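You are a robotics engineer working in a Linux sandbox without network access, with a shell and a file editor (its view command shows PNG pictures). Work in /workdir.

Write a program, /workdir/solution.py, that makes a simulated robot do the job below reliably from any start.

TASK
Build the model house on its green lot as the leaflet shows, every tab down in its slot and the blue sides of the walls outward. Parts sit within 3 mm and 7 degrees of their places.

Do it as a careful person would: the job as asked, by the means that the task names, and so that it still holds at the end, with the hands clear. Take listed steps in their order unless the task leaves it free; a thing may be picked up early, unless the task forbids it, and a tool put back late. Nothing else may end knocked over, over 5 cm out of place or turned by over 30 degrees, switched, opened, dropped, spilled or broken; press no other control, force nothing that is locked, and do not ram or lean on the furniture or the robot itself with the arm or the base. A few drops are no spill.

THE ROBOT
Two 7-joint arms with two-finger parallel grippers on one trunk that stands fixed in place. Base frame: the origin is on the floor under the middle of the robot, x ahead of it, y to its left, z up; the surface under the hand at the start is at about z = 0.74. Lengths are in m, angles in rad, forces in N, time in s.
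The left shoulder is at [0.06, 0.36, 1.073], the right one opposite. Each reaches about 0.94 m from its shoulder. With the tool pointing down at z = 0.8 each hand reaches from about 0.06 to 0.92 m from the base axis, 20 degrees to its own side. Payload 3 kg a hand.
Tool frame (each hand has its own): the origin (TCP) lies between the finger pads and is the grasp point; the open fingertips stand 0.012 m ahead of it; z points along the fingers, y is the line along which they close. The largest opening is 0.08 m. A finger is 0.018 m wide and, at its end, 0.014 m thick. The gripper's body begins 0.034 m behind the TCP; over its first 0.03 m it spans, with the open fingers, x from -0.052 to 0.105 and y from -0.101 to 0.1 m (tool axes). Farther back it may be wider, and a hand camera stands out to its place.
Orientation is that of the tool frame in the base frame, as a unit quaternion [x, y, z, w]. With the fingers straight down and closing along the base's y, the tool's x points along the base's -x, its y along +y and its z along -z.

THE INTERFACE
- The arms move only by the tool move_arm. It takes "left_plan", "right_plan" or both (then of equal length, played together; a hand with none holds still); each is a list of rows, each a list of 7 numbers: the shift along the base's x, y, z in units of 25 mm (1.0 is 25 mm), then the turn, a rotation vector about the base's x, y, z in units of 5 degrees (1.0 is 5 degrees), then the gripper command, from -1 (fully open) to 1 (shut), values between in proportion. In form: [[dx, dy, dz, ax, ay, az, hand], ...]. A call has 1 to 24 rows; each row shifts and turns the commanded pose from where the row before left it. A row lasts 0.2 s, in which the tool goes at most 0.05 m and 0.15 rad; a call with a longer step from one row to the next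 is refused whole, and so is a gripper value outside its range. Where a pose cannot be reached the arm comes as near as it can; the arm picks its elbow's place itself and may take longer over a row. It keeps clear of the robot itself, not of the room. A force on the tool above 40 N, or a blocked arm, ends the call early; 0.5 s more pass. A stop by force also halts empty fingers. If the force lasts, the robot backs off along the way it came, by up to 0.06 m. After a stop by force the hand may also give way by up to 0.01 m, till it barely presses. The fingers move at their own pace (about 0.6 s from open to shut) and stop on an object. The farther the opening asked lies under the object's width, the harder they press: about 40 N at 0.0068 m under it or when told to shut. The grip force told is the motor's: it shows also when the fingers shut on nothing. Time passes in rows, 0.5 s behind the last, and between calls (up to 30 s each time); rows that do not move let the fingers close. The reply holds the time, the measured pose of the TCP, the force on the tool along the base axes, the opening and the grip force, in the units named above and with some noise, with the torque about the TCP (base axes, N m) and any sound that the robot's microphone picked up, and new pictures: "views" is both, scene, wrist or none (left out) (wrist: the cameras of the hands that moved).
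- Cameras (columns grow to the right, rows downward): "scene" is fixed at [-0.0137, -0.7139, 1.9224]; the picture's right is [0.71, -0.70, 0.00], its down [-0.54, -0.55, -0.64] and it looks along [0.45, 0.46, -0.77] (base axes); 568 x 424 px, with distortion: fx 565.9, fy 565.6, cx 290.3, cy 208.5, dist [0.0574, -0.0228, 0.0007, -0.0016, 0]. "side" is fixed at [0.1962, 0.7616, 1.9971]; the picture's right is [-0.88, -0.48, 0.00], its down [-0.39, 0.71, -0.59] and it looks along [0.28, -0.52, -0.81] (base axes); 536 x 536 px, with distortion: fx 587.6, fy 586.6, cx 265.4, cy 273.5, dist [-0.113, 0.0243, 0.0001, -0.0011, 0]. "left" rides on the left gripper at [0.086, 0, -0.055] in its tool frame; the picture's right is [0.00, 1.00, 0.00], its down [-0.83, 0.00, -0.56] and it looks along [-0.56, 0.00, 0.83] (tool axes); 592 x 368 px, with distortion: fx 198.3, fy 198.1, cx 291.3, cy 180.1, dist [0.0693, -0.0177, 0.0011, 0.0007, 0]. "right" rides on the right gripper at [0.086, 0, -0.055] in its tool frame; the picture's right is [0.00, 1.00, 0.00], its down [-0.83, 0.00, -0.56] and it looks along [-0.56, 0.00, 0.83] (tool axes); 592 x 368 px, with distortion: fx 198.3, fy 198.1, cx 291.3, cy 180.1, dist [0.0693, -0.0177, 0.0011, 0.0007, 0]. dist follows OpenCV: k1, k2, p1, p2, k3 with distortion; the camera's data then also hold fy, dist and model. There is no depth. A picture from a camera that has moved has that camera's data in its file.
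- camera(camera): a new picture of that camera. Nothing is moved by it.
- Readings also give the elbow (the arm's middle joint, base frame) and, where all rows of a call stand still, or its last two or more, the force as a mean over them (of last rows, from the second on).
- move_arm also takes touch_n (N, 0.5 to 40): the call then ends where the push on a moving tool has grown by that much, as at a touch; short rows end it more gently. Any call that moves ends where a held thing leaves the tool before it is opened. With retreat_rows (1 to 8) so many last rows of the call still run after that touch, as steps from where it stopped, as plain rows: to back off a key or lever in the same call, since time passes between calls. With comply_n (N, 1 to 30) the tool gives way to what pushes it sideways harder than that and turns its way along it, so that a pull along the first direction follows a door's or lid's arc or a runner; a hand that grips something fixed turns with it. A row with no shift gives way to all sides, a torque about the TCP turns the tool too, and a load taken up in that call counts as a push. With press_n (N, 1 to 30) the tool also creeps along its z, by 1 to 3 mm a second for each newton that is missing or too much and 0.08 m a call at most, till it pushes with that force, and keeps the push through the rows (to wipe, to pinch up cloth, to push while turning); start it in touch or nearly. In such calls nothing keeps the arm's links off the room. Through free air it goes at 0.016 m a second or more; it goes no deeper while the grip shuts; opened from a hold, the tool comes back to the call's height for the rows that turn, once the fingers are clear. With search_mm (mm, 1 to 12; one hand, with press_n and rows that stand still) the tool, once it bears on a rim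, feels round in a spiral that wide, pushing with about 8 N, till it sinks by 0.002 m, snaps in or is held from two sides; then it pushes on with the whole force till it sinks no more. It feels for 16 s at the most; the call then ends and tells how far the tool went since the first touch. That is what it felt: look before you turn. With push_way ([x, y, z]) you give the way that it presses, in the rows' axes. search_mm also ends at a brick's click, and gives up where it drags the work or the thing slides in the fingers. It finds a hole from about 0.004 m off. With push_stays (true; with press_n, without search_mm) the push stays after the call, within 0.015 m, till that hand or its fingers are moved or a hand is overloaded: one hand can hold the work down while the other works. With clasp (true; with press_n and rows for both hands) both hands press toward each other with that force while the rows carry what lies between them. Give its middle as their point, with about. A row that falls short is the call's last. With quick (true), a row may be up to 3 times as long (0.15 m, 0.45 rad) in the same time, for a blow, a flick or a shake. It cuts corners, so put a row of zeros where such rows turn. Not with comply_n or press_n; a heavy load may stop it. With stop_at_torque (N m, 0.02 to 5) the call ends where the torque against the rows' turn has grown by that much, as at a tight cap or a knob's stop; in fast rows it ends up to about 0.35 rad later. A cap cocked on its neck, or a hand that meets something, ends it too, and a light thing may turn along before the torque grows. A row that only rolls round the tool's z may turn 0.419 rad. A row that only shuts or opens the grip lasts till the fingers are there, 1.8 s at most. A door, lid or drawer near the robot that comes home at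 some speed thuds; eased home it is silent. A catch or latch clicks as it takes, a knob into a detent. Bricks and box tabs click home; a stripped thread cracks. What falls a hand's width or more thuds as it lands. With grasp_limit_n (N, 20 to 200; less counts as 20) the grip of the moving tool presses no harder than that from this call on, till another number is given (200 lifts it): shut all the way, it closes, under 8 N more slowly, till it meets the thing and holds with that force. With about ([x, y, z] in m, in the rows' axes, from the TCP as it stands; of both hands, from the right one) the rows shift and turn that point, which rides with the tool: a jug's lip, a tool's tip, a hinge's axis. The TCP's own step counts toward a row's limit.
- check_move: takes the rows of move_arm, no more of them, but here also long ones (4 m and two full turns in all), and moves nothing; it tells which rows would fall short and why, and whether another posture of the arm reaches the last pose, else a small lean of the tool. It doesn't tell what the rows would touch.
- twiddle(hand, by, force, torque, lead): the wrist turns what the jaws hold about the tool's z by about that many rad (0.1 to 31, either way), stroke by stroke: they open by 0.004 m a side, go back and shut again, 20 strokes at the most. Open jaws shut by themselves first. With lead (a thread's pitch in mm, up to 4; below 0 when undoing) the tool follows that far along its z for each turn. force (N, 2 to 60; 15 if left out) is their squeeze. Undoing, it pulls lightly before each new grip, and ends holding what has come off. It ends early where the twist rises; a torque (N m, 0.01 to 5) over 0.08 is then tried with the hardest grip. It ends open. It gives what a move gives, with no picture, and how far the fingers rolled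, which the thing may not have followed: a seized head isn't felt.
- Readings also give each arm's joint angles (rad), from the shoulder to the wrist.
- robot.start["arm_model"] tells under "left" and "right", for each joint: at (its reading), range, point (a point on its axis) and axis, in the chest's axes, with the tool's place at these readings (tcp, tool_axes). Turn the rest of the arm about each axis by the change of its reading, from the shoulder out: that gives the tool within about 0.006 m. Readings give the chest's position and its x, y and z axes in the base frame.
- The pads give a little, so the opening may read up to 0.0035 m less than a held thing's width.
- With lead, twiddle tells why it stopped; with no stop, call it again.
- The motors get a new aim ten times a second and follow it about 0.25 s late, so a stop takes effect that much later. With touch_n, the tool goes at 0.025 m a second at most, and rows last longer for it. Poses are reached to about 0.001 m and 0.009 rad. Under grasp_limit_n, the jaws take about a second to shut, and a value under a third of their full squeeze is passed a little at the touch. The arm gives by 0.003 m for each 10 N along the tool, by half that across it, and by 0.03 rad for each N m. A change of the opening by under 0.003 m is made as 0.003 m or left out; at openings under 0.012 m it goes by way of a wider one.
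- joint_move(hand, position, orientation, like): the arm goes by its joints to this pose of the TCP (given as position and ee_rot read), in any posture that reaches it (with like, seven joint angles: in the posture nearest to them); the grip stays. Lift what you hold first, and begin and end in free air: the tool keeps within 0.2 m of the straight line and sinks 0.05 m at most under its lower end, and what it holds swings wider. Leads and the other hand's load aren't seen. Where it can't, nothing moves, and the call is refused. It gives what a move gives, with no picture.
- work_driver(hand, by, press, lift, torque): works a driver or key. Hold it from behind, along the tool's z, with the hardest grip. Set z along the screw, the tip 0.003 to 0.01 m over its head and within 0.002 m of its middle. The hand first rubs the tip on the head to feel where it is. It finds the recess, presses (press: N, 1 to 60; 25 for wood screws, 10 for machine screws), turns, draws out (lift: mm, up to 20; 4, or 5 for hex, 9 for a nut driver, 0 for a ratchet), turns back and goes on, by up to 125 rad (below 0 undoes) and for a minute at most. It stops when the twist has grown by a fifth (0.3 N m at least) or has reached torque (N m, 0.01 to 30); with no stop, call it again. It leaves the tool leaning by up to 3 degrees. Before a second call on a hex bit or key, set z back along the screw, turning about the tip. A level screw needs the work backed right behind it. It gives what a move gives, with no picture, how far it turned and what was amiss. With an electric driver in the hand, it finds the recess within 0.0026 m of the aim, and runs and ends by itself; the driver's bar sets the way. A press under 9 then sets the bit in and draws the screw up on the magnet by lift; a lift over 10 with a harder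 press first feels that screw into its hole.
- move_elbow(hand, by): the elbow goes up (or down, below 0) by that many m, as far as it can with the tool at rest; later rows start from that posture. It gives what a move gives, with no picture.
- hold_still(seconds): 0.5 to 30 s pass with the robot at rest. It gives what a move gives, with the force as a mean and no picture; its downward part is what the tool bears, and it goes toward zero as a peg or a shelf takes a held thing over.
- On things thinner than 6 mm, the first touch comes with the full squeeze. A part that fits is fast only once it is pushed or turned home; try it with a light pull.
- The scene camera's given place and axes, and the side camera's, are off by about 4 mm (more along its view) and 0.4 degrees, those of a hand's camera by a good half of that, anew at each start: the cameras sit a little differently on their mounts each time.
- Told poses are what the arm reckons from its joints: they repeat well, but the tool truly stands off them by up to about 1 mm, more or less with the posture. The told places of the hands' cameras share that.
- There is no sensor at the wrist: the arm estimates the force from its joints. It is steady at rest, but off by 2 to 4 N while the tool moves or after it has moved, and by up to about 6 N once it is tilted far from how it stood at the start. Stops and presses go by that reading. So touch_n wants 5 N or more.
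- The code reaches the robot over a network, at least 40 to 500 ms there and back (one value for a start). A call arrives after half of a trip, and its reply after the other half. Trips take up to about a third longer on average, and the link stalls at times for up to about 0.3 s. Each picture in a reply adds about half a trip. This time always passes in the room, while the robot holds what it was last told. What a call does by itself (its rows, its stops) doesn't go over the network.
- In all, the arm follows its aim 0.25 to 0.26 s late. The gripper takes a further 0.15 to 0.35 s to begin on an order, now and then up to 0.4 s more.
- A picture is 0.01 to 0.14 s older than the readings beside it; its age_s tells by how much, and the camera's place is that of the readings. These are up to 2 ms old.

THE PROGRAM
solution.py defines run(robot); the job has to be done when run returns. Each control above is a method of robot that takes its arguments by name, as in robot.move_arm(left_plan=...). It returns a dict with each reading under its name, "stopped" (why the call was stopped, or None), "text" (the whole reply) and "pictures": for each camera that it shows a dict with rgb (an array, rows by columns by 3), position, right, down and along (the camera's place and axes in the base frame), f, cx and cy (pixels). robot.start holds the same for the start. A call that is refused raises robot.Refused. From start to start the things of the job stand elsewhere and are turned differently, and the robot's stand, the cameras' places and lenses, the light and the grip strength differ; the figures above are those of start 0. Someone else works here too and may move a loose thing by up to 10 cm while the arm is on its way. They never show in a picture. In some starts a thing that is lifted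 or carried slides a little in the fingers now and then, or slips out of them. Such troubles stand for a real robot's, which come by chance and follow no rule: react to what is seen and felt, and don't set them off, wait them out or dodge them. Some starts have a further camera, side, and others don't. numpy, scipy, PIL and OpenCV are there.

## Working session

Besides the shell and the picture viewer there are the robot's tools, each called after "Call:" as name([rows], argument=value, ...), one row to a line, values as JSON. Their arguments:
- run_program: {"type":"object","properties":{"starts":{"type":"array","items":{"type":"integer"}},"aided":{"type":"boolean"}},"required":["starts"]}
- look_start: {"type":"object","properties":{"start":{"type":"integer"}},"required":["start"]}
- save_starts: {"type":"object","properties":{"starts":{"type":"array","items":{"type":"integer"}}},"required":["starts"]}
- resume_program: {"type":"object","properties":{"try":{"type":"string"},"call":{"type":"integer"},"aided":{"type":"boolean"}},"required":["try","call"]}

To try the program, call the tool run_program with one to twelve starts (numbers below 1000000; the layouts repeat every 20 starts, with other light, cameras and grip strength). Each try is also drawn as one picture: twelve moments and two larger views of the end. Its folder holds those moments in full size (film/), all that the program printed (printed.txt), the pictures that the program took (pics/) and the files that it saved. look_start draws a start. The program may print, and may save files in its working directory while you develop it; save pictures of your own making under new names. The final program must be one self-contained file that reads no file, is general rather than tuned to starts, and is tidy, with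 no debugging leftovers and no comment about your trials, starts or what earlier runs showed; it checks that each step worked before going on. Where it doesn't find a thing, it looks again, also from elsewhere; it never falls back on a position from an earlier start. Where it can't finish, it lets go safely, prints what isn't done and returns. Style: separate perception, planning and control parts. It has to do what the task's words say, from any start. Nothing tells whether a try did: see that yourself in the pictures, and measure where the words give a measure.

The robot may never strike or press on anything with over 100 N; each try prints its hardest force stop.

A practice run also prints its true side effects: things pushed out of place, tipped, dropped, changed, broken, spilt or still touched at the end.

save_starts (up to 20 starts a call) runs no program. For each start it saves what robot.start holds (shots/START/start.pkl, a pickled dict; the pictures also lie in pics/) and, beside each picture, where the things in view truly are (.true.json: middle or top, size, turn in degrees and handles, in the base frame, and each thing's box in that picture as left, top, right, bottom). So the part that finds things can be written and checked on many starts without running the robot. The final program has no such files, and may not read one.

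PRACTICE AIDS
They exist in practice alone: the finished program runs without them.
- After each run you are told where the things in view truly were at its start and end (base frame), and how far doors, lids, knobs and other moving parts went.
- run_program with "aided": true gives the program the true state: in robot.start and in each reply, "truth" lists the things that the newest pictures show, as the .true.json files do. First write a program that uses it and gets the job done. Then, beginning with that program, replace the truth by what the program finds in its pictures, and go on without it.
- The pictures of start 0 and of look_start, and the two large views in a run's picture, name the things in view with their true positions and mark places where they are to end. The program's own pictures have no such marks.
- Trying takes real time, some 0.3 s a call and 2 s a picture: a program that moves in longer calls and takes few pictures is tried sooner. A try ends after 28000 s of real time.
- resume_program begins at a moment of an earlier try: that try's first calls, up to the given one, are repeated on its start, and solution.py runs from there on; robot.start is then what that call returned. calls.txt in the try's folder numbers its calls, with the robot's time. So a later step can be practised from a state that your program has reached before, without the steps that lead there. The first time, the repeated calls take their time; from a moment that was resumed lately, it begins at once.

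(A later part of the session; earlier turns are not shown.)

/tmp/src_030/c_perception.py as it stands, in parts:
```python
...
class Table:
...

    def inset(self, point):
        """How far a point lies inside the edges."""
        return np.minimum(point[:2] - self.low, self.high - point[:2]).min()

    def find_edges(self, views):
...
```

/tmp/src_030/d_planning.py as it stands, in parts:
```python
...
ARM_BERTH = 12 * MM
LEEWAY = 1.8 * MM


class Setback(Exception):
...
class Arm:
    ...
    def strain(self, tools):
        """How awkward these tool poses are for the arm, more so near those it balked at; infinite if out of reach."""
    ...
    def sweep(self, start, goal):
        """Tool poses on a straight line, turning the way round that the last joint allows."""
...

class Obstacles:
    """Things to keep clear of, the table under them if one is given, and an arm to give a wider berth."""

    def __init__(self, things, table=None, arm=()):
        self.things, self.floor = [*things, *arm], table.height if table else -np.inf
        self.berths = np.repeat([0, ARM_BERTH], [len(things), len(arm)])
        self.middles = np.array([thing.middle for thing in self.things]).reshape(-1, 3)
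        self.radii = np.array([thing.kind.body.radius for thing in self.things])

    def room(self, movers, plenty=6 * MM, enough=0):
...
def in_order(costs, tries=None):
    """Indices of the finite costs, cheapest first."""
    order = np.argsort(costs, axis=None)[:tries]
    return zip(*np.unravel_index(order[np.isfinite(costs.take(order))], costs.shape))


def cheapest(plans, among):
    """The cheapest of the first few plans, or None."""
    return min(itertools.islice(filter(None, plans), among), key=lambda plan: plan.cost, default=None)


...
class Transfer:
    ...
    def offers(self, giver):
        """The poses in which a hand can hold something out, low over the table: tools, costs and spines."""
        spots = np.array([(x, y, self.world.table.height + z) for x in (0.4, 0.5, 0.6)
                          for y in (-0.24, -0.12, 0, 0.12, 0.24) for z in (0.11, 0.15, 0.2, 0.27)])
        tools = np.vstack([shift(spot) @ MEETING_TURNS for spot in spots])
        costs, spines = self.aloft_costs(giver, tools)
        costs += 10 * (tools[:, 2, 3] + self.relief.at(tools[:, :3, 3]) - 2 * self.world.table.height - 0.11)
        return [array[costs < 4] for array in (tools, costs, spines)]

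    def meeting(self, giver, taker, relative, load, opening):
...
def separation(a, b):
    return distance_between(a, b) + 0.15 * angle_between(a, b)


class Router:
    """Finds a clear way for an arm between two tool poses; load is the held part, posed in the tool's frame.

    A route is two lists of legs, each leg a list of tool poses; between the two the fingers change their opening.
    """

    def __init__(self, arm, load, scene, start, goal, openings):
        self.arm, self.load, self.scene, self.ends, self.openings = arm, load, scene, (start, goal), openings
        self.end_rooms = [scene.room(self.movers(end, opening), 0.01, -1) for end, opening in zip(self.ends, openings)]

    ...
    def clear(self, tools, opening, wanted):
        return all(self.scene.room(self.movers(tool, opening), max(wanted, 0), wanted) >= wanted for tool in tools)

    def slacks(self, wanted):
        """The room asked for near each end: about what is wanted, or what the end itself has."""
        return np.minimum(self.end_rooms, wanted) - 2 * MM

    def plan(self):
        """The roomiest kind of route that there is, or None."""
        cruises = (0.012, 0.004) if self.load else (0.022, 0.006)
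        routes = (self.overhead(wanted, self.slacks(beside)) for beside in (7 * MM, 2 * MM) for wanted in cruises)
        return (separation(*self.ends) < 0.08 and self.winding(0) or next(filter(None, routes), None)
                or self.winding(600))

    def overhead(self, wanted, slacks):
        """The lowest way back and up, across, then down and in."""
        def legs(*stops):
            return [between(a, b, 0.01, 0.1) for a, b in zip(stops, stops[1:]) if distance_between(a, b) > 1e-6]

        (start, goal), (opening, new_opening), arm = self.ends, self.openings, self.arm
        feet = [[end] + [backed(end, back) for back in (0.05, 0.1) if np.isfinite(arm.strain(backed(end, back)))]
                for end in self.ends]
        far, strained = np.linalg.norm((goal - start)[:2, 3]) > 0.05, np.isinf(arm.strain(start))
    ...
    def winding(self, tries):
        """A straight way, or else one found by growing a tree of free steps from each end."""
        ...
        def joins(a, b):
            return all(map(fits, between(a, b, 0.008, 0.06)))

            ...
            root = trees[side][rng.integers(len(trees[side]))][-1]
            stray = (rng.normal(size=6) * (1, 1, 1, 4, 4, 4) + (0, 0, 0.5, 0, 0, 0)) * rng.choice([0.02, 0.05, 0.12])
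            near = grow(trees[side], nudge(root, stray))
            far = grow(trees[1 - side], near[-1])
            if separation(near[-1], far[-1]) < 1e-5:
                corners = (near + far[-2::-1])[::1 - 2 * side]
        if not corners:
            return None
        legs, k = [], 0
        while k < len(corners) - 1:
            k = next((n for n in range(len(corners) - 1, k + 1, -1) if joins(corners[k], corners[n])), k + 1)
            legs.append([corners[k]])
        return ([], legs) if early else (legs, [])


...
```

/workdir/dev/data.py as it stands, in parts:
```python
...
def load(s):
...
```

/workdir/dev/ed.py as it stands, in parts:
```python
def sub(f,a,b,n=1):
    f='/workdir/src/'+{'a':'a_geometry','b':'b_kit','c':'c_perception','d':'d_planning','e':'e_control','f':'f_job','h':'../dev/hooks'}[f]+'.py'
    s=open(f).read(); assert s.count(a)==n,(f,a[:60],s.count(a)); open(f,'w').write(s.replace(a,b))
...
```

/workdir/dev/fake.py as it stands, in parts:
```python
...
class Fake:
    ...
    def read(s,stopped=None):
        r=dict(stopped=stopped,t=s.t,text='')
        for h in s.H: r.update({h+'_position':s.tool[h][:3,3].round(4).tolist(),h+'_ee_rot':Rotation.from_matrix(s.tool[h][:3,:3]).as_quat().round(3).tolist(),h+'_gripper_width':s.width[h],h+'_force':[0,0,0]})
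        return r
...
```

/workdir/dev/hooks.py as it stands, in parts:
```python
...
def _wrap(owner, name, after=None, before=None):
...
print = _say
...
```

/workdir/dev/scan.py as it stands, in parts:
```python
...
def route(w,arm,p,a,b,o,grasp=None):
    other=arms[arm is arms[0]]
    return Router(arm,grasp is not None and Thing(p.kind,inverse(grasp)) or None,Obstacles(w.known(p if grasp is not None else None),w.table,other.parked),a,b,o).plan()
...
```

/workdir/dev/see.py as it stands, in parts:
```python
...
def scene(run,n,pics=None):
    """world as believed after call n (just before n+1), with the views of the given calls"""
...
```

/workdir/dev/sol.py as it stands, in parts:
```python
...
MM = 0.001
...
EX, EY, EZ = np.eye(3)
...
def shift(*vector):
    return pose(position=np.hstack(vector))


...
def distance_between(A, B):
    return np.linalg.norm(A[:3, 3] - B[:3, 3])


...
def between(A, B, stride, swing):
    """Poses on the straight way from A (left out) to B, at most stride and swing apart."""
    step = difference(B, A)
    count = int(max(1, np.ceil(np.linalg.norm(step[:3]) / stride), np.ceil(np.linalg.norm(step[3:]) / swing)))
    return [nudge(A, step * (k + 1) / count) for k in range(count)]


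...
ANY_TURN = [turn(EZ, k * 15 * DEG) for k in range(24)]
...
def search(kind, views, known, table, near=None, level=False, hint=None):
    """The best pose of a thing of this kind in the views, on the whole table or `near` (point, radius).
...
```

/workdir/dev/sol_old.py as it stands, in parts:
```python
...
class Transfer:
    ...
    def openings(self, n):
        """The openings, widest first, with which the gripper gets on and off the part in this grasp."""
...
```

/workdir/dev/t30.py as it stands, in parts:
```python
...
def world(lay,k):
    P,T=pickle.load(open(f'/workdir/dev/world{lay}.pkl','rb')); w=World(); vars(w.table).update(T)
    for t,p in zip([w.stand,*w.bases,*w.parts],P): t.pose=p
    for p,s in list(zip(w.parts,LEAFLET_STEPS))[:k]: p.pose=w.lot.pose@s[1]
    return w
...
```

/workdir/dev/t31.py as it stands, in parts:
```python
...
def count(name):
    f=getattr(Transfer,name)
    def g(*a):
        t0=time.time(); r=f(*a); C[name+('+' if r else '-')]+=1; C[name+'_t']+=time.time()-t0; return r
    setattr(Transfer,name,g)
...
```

```bash
cd /workdir/dev; cat > t70.py <<'E'
"""drop events: height over the ground and how far the part went"""
import glob,re,numpy as np,pickle
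rows=[]
for f in sorted(glob.glob('/workdir/runs/0[12]*/log.txt')):
    L=open(f).read().split('\n'); run=f.split('/')[3]
    for i,l in enumerate(L):
        m=re.search(r'SAY setback: the (.*) slipped',l)
        if not m: continue
        kind=m[1]; n=int(l.split()[0]); go=[re.search(r'LET GO .* \[(.*)\]',x) for x in L[max(i-4,0):i]]; go=[g for g in go if g]
        if go: at=np.array(go[-1][1].split(),float)
        else:
            h=[re.search(r'\((left|right) hand\): the held',x) for x in L[max(i-4,0):i]]; h=[g for g in h if g]
            if not h: continue
            try:
                rec=open(f[:-7]+'rec.pkl','rb')
                for k in range(n+1): name,kw,r=pickle.load(rec)
            except Exception: continue
            at=np.array(r[h[0][1]+'_position'])*1e3
        end=None
        for x in L[i:i+60]:
            s=re.search(r'search %s v\d+ .* ok at \[([^\]]*)\]'%kind,x)
            if s: end=np.array(s[1].split(),float); break
            if 'take '+kind in x: break
        rows.append((kind,run,n,bool(go),at,end))
for kind in sorted({r[0] for r in rows}):
    print(kind)
    for k,run,n,made,at,end in sorted((r for r in rows if r[0]==kind),key=lambda r:r[4][2]):
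        if kind in('cypress','cherry tree') or not made: print('  ',run,n,'let go' if made else 'slip',at.round(),'h %.0f'%(at[2]-740),'went',None if end is None else round(np.linalg.norm((end-at)[:2])))
    d=[(r[4][2]-740,np.linalg.norm((r[5]-r[4])[:2])) for r in rows if r[0]==kind and r[5] is not None]
    print('   all:',' '.join('%.0f>%.0f'%x for x in sorted(d)))
E
python t70.py; cat fake.py | head -120
```

```text
cherry tree
   024_start303 730 let go [ 549. -164.  808.] h 68 went 1
   024_start306 477 let go [ 526. -568.  808.] h 68 went 0
   012_start6 358 slip [ 542. -513.  841.] h 101 went 58
   024_start310 603 let go [ 526. -178.  848.] h 108 went 0
   016_start105 374 slip [ 825. -454.  877.] h 137 went 143
   024_start309 453 let go [ 721. -170.  909.] h 169 went 0
   all: 68>0 68>1 101>58 108>0 137>143 169>0
chimney
   016_start104 404 slip [522.  -0. 892.] h 152 went 1
   024_start303 586 slip [ 665. -159.  948.] h 208 went 79
   all: 97>69 117>0 138>1 152>1 177>36 208>79
cross wall
   011_start6 84 slip [627. 146. 896.] h 156 went 31
   024_start303 69 slip [702. 262. 897.] h 157 went 74
   016_start100 100 slip [695. 305. 899.] h 159 went 4
   all: 70>1 71>6 73>0 73>1 92>1 92>1 111>0 113>1 130>182 131>1 131>37 132>83 156>31 157>74 159>4
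cypress
   024_start301 819 slip [ 460. -117.  780.] h 40 went 20
   024_start307 593 let go [ 695. -352.  780.] h 40 went 7
   024_start301 754 let go [ 655. -282.  785.] h 45 went 18
   024_start309 519 let go [ 621. -232.  801.] h 61 went 43
   024_start309 623 let go [ 630. -517.  802.] h 62 went 94
   024_start304 519 let go [ 607. -364.  810.] h 70 went 25
   024_start304 599 let go [ 548. -233.  824.] h 84 went 249
   024_start303 797 let go [ 609. -263.  826.] h 86 went 98
   024_start306 554 let go [ 550. -323.  827.] h 87 went 24
   024_start310 679 let go [ 594. -304.  841.] h 101 went 132
   015_start57 510 slip [801. -24. 852.] h 112 went 64
   024_start303 859 slip [ 558. -201.  868.] h 128 went 6
   012_start6 448 slip [452.   9. 869.] h 129 went 56
   024_start310 747 let go [ 599. -230.  875.] h 135 went 107
   024_start309 554 slip [517. 264. 902.] h 162 went 221
   024_start306 609 let go [ 849. -198.  907.] h 167 went 3
   024_start304 662 slip [ 483. -200.  909.] h 169 went 19
   024_start307 626 slip [ 713. -356.  912.] h 172 went 137
   024_start304 635 slip [ 532. -199.  953.] h 213 went 53
   024_start308 584 slip [413.  95. 995.] h 255 went 57
   all: 40>20 40>7 45>18 61>43 62>94 70>25 84>249 86>98 87>24 101>132 112>64 128>6 129>56 135>107 162>221 167>3 169>19 172>137 213>53 255>57
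door wall
   011_start3 168 slip [729. 422. 824.] h 84 went 55
   all: 72>0 73>17 74>1 84>55 132>7 132>15 134>0
fence
   all: 57>1 58>0 59>32 118>20 154>21
gable
   024_start300 482 slip [486. 356. 793.] h 53 went 69
   016_start104 226 slip [600. 240. 850.] h 110 went 57
   024_start303 390 slip [489. 129. 855.] h 115 went 37
   024_start303 410 slip [474. 117. 855.] h 115 went 47
   012_start6 215 slip [651. 315. 896.] h 156 went 15
   024_start303 316 slip [667. 438. 904.] h 164 went 1
   024_start303 432 slip [479. -52. 912.] h 172 went 203
   016_start103 214 slip [620. 397. 924.] h 184 went 32
   016_start104 189 slip [533. 417. 925.] h 185 went 38
   018_start108 254 slip [655. 299. 942.] h 202 went 101
   all: 53>69 85>0 87>21 88>0 88>1 88>1 88>42 105>0 107>0 110>57 115>37 115>47 144>119 146>32 146>37 149>21 150>177 156>15 164>1 166>163 172>203 184>32 185>38 202>101
hall wall
   016_start116 42 slip [632. 212. 836.] h 96 went 33
   all: 64>1 70>1 71>1 71>26 72>1 72>1 72>7 96>33
porch
   024_start301 495 slip [413. 240. 869.] h 129 went 157
   all: 61>0 100>86 120>1 120>111 129>157 161>181
roof
   015_start57 320 slip [ 845. -258.  803.] h 63 went 1
   024_start303 648 slip [ 836. -311.  803.] h 63 went 2
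   012_start3 310 slip [ 836. -312.  920.] h 180 went 3
   016_start105 326 slip [ 809. -212.  923.] h 183 went 35
   029_start301 87 slip [371. 248. 926.] h 186 went 3
   014_start35 352 slip [ 811. -447.  933.] h 193 went 7
   024_start301 661 slip [ 760. -273.  943.] h 203 went 23
   all: 63>1 63>2 97>1 98>1 119>1 139>1 158>51 160>37 178>0 179>5 180>3 183>35 186>3 193>7 203>23
sign
   024_start310 841 slip [ 470. -243.  820.] h 80 went 46
   all: 61>1 61>13 62>1 62>1 80>46 82>1 163>39
window wall
   all: 72>2 113>13 115>2 132>7 134>1 134>42 135>2
"""fake.py layout[:droprate[:seed]] ... : kinematic stand-in for logic tests"""
import os,sys,pickle,types,time,copy
os.environ['OMP_NUM_THREADS']=os.environ['OPENBLAS_NUM_THREADS']='1'
m=types.ModuleType('m'); exec(compile(open('/workdir/dev/sol.py').read()+open('/workdir/dev/hooks.py').read(),'sol','exec'),m.__dict__)
globals().update({k:v for k,v in vars(m).items() if k[0]!='_' and k not in('print','run')})
Hand.shape=property(lambda h:h.arm.shape(h.tool,h.width)); Hand.slouch=0; Hand.unwind=lambda h:None
class Fake:
    class Refused(Exception): pass
    def __init__(s,lay,rate,seed):
        P,T=pickle.load(open(f'/workdir/dev/world{lay}.pkl','rb')); s.w=w=World(); vars(w.table).update(T); s.rate=rate; s.rng=np.random.default_rng(seed); s.drops=0
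        for t,p in zip([w.stand,*w.bases,*w.parts],P): t.pose=p
        st=pickle.load(open('/workdir/shots/0/start.pkl','rb')); s.t=0; s.H=('left','right'); s.arm={h:Arm(h,st) for h in s.H}; s.warned=set()
        s.tool={h:pose(Rotation.from_quat(st[h+'_ee_rot']).as_matrix(),st[h+'_position']) for h in s.H}; s.width={h:.08 for h in s.H}; s.held={}
        s.start=dict(st,**s.read())
    def read(s,stopped=None):
        r=dict(stopped=stopped,t=s.t,text='')
        for h in s.H: r.update({h+'_position':s.tool[h][:3,3].round(4).tolist(),h+'_ee_rot':Rotation.from_matrix(s.tool[h][:3,:3]).as_quat().round(3).tolist(),h+'_gripper_width':s.width[h],h+'_force':[0,0,0]})
        return r
    def warn(s,*a):
        if a[:3] not in s.warned: s.warned.add(a[:3]); m._log('FAKE',*a)
    def fall(s,p,spread):
        w=s.w; k=p.kind
        for _ in range(50):
            T=turn(EZ,s.rng.uniform(0,7))@k.rests[s.rng.integers(1,len(k.rests))]; T[:3,3]=p.middle+s.rng.normal(size=3)*spread-apply(T,k.body.middle)
            T=Relief(w.known(p),w.table).rest(k,T[None])[0]; low=lowest(k,T)-w.table.height
            if low<1e-3 or abs(low-LOT_HEIGHT)<1e-3 and (np.abs(apply(inverse(w.lot.pose)@T,k.body.middle))[:2]<(.14,.1)).all(): break
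        p.pose=T; m._log('FAKE fell',k.name,p.middle.round(3)*1e3)
    def grip(s,h,o):
        if h in s.held:
            if o>s.width[h]:
                p=s.held.pop(h)[0]; s.width[h]=o
                if any(q is p for q,_ in s.held.values()): return
                seats=[nearest_twin(p.kind,s.w.lot.pose@at,p.pose) for k,at,_ in LEAFLET_STEPS if k is p.kind]; seat=min(seats,key=lambda T:distance_between(T,p.pose))
                if distance_between(seat,p.pose)<.007: m._log('FAKE seated',m._six(difference(p.pose,seat))); p.pose=seat
                elif lowest(p.kind,p.pose)-s.w.table.height>.004: s.warn('let go high',p.kind.name,s.t); s.fall(p,.02)
                else: p.pose=rested_pose(p,s.w.table)
            return
        if o<s.width[h]-.002:
            for p in s.w.parts:
                q=apply(inverse(s.tool[h])@p.pose,np.vstack([p.kind.skin.point,p.kind.body.wire])); q=q[(abs(q[:,0])<.009)&(abs(q[:,2]-.002)<.01)&(abs(q[:,1])<s.width[h]/2)]
                if len(q)>2 and np.ptp(q[:,1])>o:
                    p.pose=s.tool[h]@shift(0,-(q[:,1].max()+q[:,1].min())/2,0)@inverse(s.tool[h])@p.pose; s.held[h]=p,inverse(s.tool[h])@p.pose; s.width[h]=np.ptp(q[:,1]); return
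        s.width[h]=o
    def move_arm(s,touch_n=None,press_n=None,**k):
        plans={h:k[h+'_plan'] for h in s.H if h+'_plan' in k}; s.t+=.6
        for n in range(len(next(iter(plans.values())))):
            s.t+=.2
            for h,rows in plans.items():
                r=np.array(rows[n]); step=np.r_[r[:3]*.025,r[3:6]*5*DEG]; assert np.linalg.norm(step[:3])<=.05 and np.linalg.norm(step[3:])<=.15 and len(rows)<=24,step
                T=nudge(s.tool[h],step+(n==0)*step.any()*np.r_[s.rng.normal(size=3)*2e-4,0,0,0]); s.grip(h,(1-r[6])*.04); p=None
                if h in s.held:
                    p,g=s.held[h]; q=inverse(s.w.lot.pose)@T@g
                    if touch_n and step[2]<0 and q[2,2]>.9 and q[2,3]<0 and abs(q[0,3])<.15 and abs(q[1,3])<.1: return s.read('as much as was asked')
                    p.pose=T@g
                    if not touch_n and s.drops<3 and s.rng.random()<s.rate*np.linalg.norm(step[:3])/.4:
                        s.drops+=1; del s.held[h]; s.width[h]=0; s.fall(p,.06); return s.read('(%s hand): the held thing left the tool'%h)
                if touch_n and not p and s.width[h]<.002 and abs(step[2])<1e-3:
                    for q in s.w.parts:
                        if any(gap(f.kind.body,f.pose,q.kind.body,q.pose,.002)<0 for f in fingers(T,0)): q.pose=shift(step[:2],0)@q.pose
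                s.tool[h]=T; o=s.H[h=='left']; shape=s.arm[h].shape(T,s.width[h])
                if not np.isfinite(s.arm[h].strain(T)): s.warn('strain',h,round(s.t,-1))
                for a in shape+([p] if p and not touch_n and step.any() else []):
                    for b in s.w.known(p)+s.arm[o].shape(s.tool[o],s.width[o]):
                        if np.linalg.norm(a.middle-b.middle)<a.kind.body.radius+b.kind.body.radius and (d:=gap(a.kind.body,a.pose,b.kind.body,b.pose,.002))<-.0015: s.warn('hit',a.kind.name,b.kind.name,m._mm(d))
        return s.read()
    def camera(s,camera):
        h=camera; cam=s.tool[h]@CAMERA_ON_TOOL; v=View.__new__(View); v.told=cam; v.eye=Eye(); v.slack=np.eye(4); v.table=s.w.table
        v.focal,v.centre,v.size=396.,np.array([582.1,359.7]),np.array([1184,736]); o=s.H[h=='left']
        c=v.bare_table().draw(s.w.known()+fingers(s.tool[h],s.width[h])+s.arm[o].shape(s.tool[o],s.width[o]),cam)
        gy,gx=np.gradient(c.nearness); X,Y=np.meshgrid(np.arange(1184)-582.1,np.arange(736)-359.7); N=unit(np.dstack([gx*396,gy*396,c.nearness-gx*X-gy*Y]))@cam[:3,:3].T
        tones=PAINT_TONES.copy(); tones[0]=(.5,.45,.4); rgb=(tones[c.paint]*150*(.72-N@(.1,.15,.28))[...,None]-8).astype(np.float32)
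        rgb=cv2.GaussianBlur(cv2.resize(rgb,(592,368),interpolation=cv2.INTER_AREA),(0,0),.6); s.t+=.3
        rgb=np.clip(rgb+s.rng.normal(size=rgb.shape)*1.5,0,255).astype(np.uint8)
        truth=[dict(name=t.kind.name,centre=t.middle) for t in s.w.known()]
        return dict(stopped=None,truth=truth,pictures={h:dict(rgb=rgb,position=cam[:3,3],right=cam[:3,0],down=cam[:3,1],along=cam[:3,2],f=198.,cx=291.3,cy=180.1)})
for a in sys.argv[1:]:
    lay,rate,seed=(a.split(':')+['0','0'])[:3]; m._S.n=0; f=Fake(lay,float(rate),int(seed)); print('==',a); m.run(f,open(f'/tmp/fake{a.replace(":","_")}.txt','w'))
    print('truly unseated',[p.kind.name for p in f.w.parts if min(distance_between(f.w.lot.pose@at,p.pose) for k,at,_ in LEAFLET_STEPS if k is p.kind)>.001])
```

```bash
cd /workdir/dev; cat ed.py; cat par.sh two.sh; grep -n "inset" ../src/*; cat > /tmp/p.py <<'E'
import re
def sub(f,a,b):
    p='/workdir/src/'+f; s=open(p).read(); assert s.count(a)==1,(s.count(a),a); open(p,'w').write(s.replace(a,b))
sub('c_perception.py','''    def inset(self, point):
        """How far a point lies inside the edges."""
        return np.minimum(point[:2] - self.low, self.high - point[:2]).min()
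''','''    def inset(self, points):
        """How far points lie inside the edges."""
        return np.minimum(points[..., :2] - self.low, self.high - points[..., :2]).min(-1)
''')
sub('d_planning.py','''LEEWAY = 1.8 * MM
''','''LEEWAY = 1.8 * MM
GROUND_CLEARANCE = 18 * MM
''')
sub('d_planning.py','''        self.things, self.floor = [*things, *arm], table.height if table else -np.inf
''','''        self.things, self.table, self.floor = [*things, *arm], table, table.height if table else -np.inf
''')
sub('d_planning.py','''class Obstacles:
''','''def peril(arm, table, points):
    """From 0 up: how likely a thing that falls from these points is to end off the table or out of both arms' reach."""
    reach = np.sqrt((arm.upper + arm.fore + arm.hand_length) ** 2 - (arm.shoulder[2] - table.height) ** 2)
    away = np.linalg.norm(np.abs(points[..., :2]) - np.abs(arm.shoulder[:2]), axis=-1)
    margin = np.minimum(table.inset(points), reach - away)
    return np.exp(-margin / (0.01 + 0.6 * (points[..., 2] - table.height)))


class Obstacles:
''')
sub('d_planning.py','''        return [array[costs < 4] for array in (tools, costs, spines)]
''','''        risks = 3 * peril(giver, self.world.table, tools[:, :3, 3])
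        return [array[costs < 4] for array in (tools, costs + risks, spines)]
''')
sub('d_planning.py','''        return (separation(*self.ends) < 0.08 and self.winding(0) or next(filter(None, routes), None)
                or self.winding(600))

    def overhead(self, wanted, slacks):
        """The lowest way back and up, across, then down and in."""
        def legs(*stops):
            return [between(a, b, 0.01, 0.1) for a, b in zip(stops, stops[1:]) if distance_between(a, b) > 1e-6]

''','''        return (separation(*self.ends) < 0.08 and self.winding(0) or self.load and self.low_road()
                or next(filter(None, routes), None) or self.winding(600))

    def peril(self, tools):
        return peril(self.arm, self.scene.table, tools[:, :3, :3] @ self.load.middle + tools[:, :3, 3])

    def low_road(self):
        """The way on which a load would do least harm by falling: direct, or first to safer ground before it turns."""
        start, goal = self.ends
        stops = np.array([shift(length * spin[:3, 0]) @ start for length in (0.08, 0.16) for spin in ANY_TURN[::2]])
        lengths = np.array([distance_between(start, stop) + distance_between(stop, goal) for stop in stops])
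        costs = np.where(np.isfinite(self.arm.strain(stops)), lengths + self.peril(shift(0.1 * EZ) @ stops), np.inf)
        ways = [self.arm.sweep(start, goal)]
        ways += [self.arm.sweep(start, stops[k]) + self.arm.sweep(stops[k], goal) for k, in in_order(costs, 5)]
        plan = cheapest((self.contour(np.array([start, *way])) for way in ways), len(ways))
        return plan and plan.route

    def contour(self, tools):
        """The way through these tool poses, at heights that rise no sooner and stay up no longer than they must."""
        (start, goal), opening, slacks = self.ends, self.openings[0], self.slacks(7 * MM)
        levels = np.arange(min(start[2, 3], goal[2, 3]), self.scene.floor + 0.42, 0.01)

        def is_free(tool, height, wanted):
            tool = shift(0, 0, height - tool[2, 3]) @ tool
            return np.isfinite(self.arm.strain(tool)) and self.clear([tool], opening, wanted)

        needs, first, last = np.zeros(len(tools)), 0, len(tools) - 1
        for level in levels:
            while first <= last and is_free(tools[first], level, GROUND_CLEARANCE):
                needs[first], first = level, first + 1
            while first <= last and is_free(tools[last], level, GROUND_CLEARANCE):
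                needs[last], last = level, last - 1
        if first <= last:
            return None
        needs[[0, -1]] = np.maximum(needs[[0, -1]], (start[2, 3], goal[2, 3]))
        steps = np.abs(np.subtract.outer(*[np.arange(len(tools))] * 2))
        tools[:, 2, 3] = (needs - 0.025 * np.maximum(steps - 1, 0)).max(1)
        out, down = legs(start, tools[0]), legs(tools[-1], goal)
        if not (all(is_free(tool, tool[2, 3], 0.012) for tool in tools) and self.clear(sum(out, []), opening, slacks[0])
                and self.clear(sum(down, []), opening, slacks[1])):
            return None
        path = np.array([start, *sum(out, []), *tools[1:], *sum(down, [])])
        exposure = [separation(a, b) for a, b in zip(path, path[1:])] @ (0.15 + self.peril(path[1:]))
        return SimpleNamespace(route=(out, [list(tools[1:]), *down]), cost=exposure)

    def overhead(self, wanted, slacks):
        """The lowest way back and up, across, then down and in."""
''')
sub('d_planning.py','''class Router:
''','''def legs(*stops):
    return [between(a, b, 0.01, 0.1) for a, b in zip(stops, stops[1:]) if distance_between(a, b) > 1e-6]


class Router:
''')
sub('d_planning.py','''        legs, k = [], 0
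        while k < len(corners) - 1:
            k = next((n for n in range(len(corners) - 1, k + 1, -1) if joins(corners[k], corners[n])), k + 1)
            legs.append([corners[k]])
        return ([], legs) if early else (legs, [])
''','''        way, k = [], 0
        while k < len(corners) - 1:
            k = next((n for n in range(len(corners) - 1, k + 1, -1) if joins(corners[k], corners[n])), k + 1)
            way.append([corners[k]])
        return ([], way) if early else (way, [])
''')
E
python /tmp/p.py; cat >> hooks.py <<'E'
def _risk(R, route):
    P = np.array([R.ends[0], *sum(route[0], []), *sum(route[1], [])]); s = np.array([separation(a, b) for a, b in zip(P, P[1:])])
    h = (P[:, :3, :3] @ R.load.middle + P[:, :3, 3])[:, 2] - R.scene.floor
    return 'len %.2f risk %.3f peak %.2f hmean %.0f hmax %.0f' % (s.sum(), s @ R.peril(P[1:]), R.peril(P).max(), 1e3 * (s @ h[1:]) / s.sum(), 1e3 * h.max())
def _low(r, t0, R):
    dt = _time.process_time() - t0
    old = 'FAKE' in _os.environ and next(filter(None, (R.overhead(w, R.slacks(b)) for b in (7 * MM, 2 * MM) for w in (0.012, 0.004))), None)
    return '%s %.1fs NEW %s OLD %s' % (R.load.kind.name.split()[0], dt, r and _risk(R, r), old and _risk(R, old))
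_wrap(Router, 'low_road', _low, lambda R: _time.process_time())
E
./build.sh none; (FAKE=1 timeout 400 python fake.py 4 > /tmp/f4.out 2>&1 &  FAKE=1 timeout 400 python fake.py 8 > /tmp/f8.out 2>&1; wait); cat /tmp/f4.out /tmp/f8.out; grep -h "low_road\|FAKE hit\|FAKE strain" /tmp/fake4.txt /tmp/fake8.txt | cut -c17-170
```

```text
def sub(f,a,b,n=1):
    f='/workdir/src/'+{'a':'a_geometry','b':'b_kit','c':'c_perception','d':'d_planning','e':'e_control','f':'f_job','h':'../dev/hooks'}[f]+'.py'
    s=open(f).read(); assert s.count(a)==n,(f,a[:60],s.count(a)); open(f,'w').write(s.replace(a,b))
def span(f,a,z,b):
    """replace from the start of a up to (not including) z"""
    f='/workdir/src/'+{'a':'a_geometry','b':'b_kit','c':'c_perception','d':'d_planning','e':'e_control','f':'f_job','h':'../dev/hooks'}[f]+'.py'
    s=open(f).read(); assert s.count(a)==1,(f,a,s.count(a)); i=s.index(a); j=s.index(z,i+1) if z else len(s); open(f,'w').write(s[:i]+b+s[j:])
#!/bin/bash
# par.sh script args... : splits args over 2 procs
export OMP_NUM_THREADS=1 OPENBLAS_NUM_THREADS=1
s=$1; shift; a=("$@"); n=$(( (${#a[@]}+1)/2 ))
python $s ${a[@]:0:$n} > /tmp/a.txt 2>&1 & python $s ${a[@]:$n} > /tmp/b.txt 2>&1; wait; cat /tmp/a.txt /tmp/b.txt
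#!/bin/bash
s=$1; shift
python $s 0 "$@" > /tmp/two0 2>&1 & python $s 1 "$@" > /tmp/two1 2>&1; wait; cat /tmp/two0 /tmp/two1
../src/b_kit.py:174:    spans = [((x - length / 2 + inset, x + length / 2 - inset), width / 2 - inset, z)
../src/b_kit.py:175:             for inset, z in ((0, (-6.8, 0)), (1, (-8, -8)))]
../src/c_perception.py:141:    def inset(self, point):
../src/d_planning.py:506:                if table.inset(apply(slid[-1], part.kind.body.middle)) > min(0.1, table.inset(part.middle)) and all(
== 4
the house is built
calls 467 sim 882 cpu 171
truly unseated []
== 8
setback: the gable or the lot has shifted
the house is built
calls 517 sim 968 cpu 192
truly unseated []
   low_road hall 0.3s NEW len 0.32 risk 0.003 peak 0.03 hmean 72 hmax 82 OLD len 0.31 risk 0.003 peak 0.03 hmean 72 hmax 72
   low_road cross 0.4s NEW len 0.64 risk 0.024 peak 0.14 hmean 94 hmax 122 OLD len 0.68 risk 0.043 peak 0.16 hmean 127 hmax 132
   low_road cross 0.5s NEW len 0.67 risk 0.015 peak 0.07 hmean 92 hmax 121 OLD len 0.71 risk 0.034 peak 0.09 hmean 126 hmax 132
   low_road window 0.6s NEW len 0.55 risk 0.019 peak 0.10 hmean 97 hmax 124 OLD len 0.60 risk 0.034 peak 0.11 hmean 124 hmax 134
   low_road door 0.6s NEW len 0.95 risk 0.019 peak 0.07 hmean 96 hmax 124 OLD len 0.93 risk 0.031 peak 0.06 hmean 111 hmax 114
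   low_road gable 0.6s NEW len 0.81 risk 0.076 peak 0.33 hmean 114 hmax 147 OLD len 0.84 risk 0.097 peak 0.33 hmean 141 hmax 147
   low_road gable 0.6s NEW len 0.86 risk 0.028 peak 0.08 hmean 110 hmax 147 OLD len 0.86 risk 0.069 peak 0.11 hmean 141 hmax 147
   low_road porch 0.6s NEW len 0.44 risk 0.037 peak 0.15 hmean 104 hmax 121 OLD len 0.50 risk 0.100 peak 0.31 hmean 137 hmax 161
   low_road chimney 0.5s NEW len 0.53 risk 0.042 peak 0.13 hmean 149 hmax 178 OLD len 0.57 risk 0.052 peak 0.13 hmean 163 hmax 178
   low_road roof 0.7s NEW len 0.75 risk 0.055 peak 0.16 hmean 121 hmax 158 OLD len 0.76 risk 0.132 peak 0.25 hmean 149 hmax 158
   low_road cherry 0.7s NEW len 1.05 risk 0.060 peak 0.14 hmean 93 hmax 158 OLD len 1.08 risk 0.208 peak 0.35 hmean 140 hmax 148
   low_road cypress 0.5s NEW len 0.58 risk 0.007 peak 0.07 hmean 70 hmax 112 OLD len 0.55 risk 0.009 peak 0.04 hmean 73 hmax 112
   low_road cypress 0.6s NEW len 0.69 risk 0.102 peak 0.43 hmean 112 hmax 153 OLD len 0.66 risk 0.113 peak 0.41 hmean 140 hmax 145
   low_road cypress 0.5s NEW len 0.59 risk 0.004 peak 0.02 hmean 76 hmax 122 OLD len 0.55 risk 0.006 peak 0.02 hmean 76 hmax 122
   low_road cypress 0.6s NEW len 0.76 risk 0.156 peak 0.48 hmean 137 hmax 184 OLD len 0.77 risk 0.187 peak 0.48 hmean 175 hmax 185
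   low_road sign 0.8s NEW len 1.09 risk 0.087 peak 0.22 hmean 104 hmax 170 OLD len 1.21 risk 0.232 peak 0.37 hmean 167 hmax 181
  FAKE hit finger sign -1.7
   low_road fence 0.4s NEW len 0.42 risk 0.002 peak 0.02 hmean 58 hmax 58 OLD len 0.42 risk 0.002 peak 0.02 hmean 58 hmax 58
   low_road hall 0.4s NEW len 0.54 risk 0.027 peak 0.09 hmean 73 hmax 83 OLD len 0.50 risk 0.031 peak 0.11 hmean 72 hmax 73
   low_road cross 0.6s NEW len 0.84 risk 0.066 peak 0.26 hmean 95 hmax 122 OLD len 0.82 risk 0.120 peak 0.29 hmean 128 hmax 132
   low_road cross 0.6s NEW len 0.93 risk 0.084 peak 0.23 hmean 103 hmax 132 OLD len 0.92 risk 0.131 peak 0.27 hmean 127 hmax 132
   low_road window 0.5s NEW len 0.74 risk 0.122 peak 0.46 hmean 105 hmax 133 OLD len 0.69 risk 0.156 peak 0.48 hmean 125 hmax 133
   low_road door 0.6s NEW len 0.80 risk 0.036 peak 0.12 hmean 105 hmax 124 OLD len 0.82 risk 0.064 peak 0.15 hmean 127 hmax 134
   low_road gable 0.7s NEW len 0.91 risk 0.073 peak 0.25 hmean 103 hmax 147 OLD len 0.81 risk 0.036 peak 0.11 hmean 87 hmax 87
   low_road gable 0.5s NEW None OLD len 0.77 risk 0.128 peak 0.32 hmean 154 hmax 167
   low_road gable 0.4s NEW None OLD len 0.84 risk 0.150 peak 0.22 hmean 170 hmax 204
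   low_road gable 0.3s NEW len 0.27 risk 0.011 peak 0.08 hmean 116 hmax 155 OLD len 0.26 risk 0.013 peak 0.08 hmean 126 hmax 155
   low_road gable 0.7s NEW len 1.04 risk 0.108 peak 0.18 hmean 130 hmax 159 OLD len 1.07 risk 0.147 peak 0.20 hmean 159 hmax 183
   low_road porch 0.5s NEW len 0.42 risk 0.011 peak 0.11 hmean 79 hmax 120 OLD len 0.34 risk 0.002 peak 0.02 hmean 60 hmax 62
   low_road chimney 0.4s NEW len 0.25 risk 0.032 peak 0.22 hmean 137 hmax 177 OLD len 0.13 risk 0.007 peak 0.08 hmean 96 hmax 97
     low_road cypress 0.8s NEW len 0.99 risk 0.084 peak 0.79 hmean 56 hmax 87 OLD len 1.03 risk 0.210 peak 0.88 hmean 100 hmax 107
   low_road roof 0.6s NEW len 0.50 risk 0.070 peak 0.28 hmean 134 hmax 170 OLD len 0.52 risk 0.160 peak 0.40 hmean 160 hmax 180
   low_road cherry 0.5s NEW len 0.61 risk 0.003 peak 0.02 hmean 64 hmax 95 OLD len 0.57 risk 0.003 peak 0.03 hmean 67 hmax 70
   low_road cypress 0.5s NEW len 0.87 risk 0.010 peak 0.06 hmean 48 hmax 108 OLD len 0.82 risk 0.030 peak 0.05 hmean 68 hmax 108
   low_road cypress 0.5s NEW len 0.68 risk 0.066 peak 0.33 hmean 107 hmax 143 OLD len 0.60 risk 0.029 peak 0.17 hmean 92 hmax 108
   FAKE strain left 810.0
   low_road cypress 0.5s NEW None OLD len 0.96 risk 0.173 peak 0.33 hmean 184 hmax 214
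  FAKE strain left 820.0
   low_road sign 0.6s NEW len 0.99 risk 0.013 peak 0.05 hmean 71 hmax 100 OLD len 1.03 risk 0.027 peak 0.05 hmean 97 hmax 100
   low_road fence 0.6s NEW len 0.84 risk 0.010 peak 0.03 hmean 77 hmax 108 OLD len 0.89 risk 0.041 peak 0.11 hmean 112 hmax 118
```

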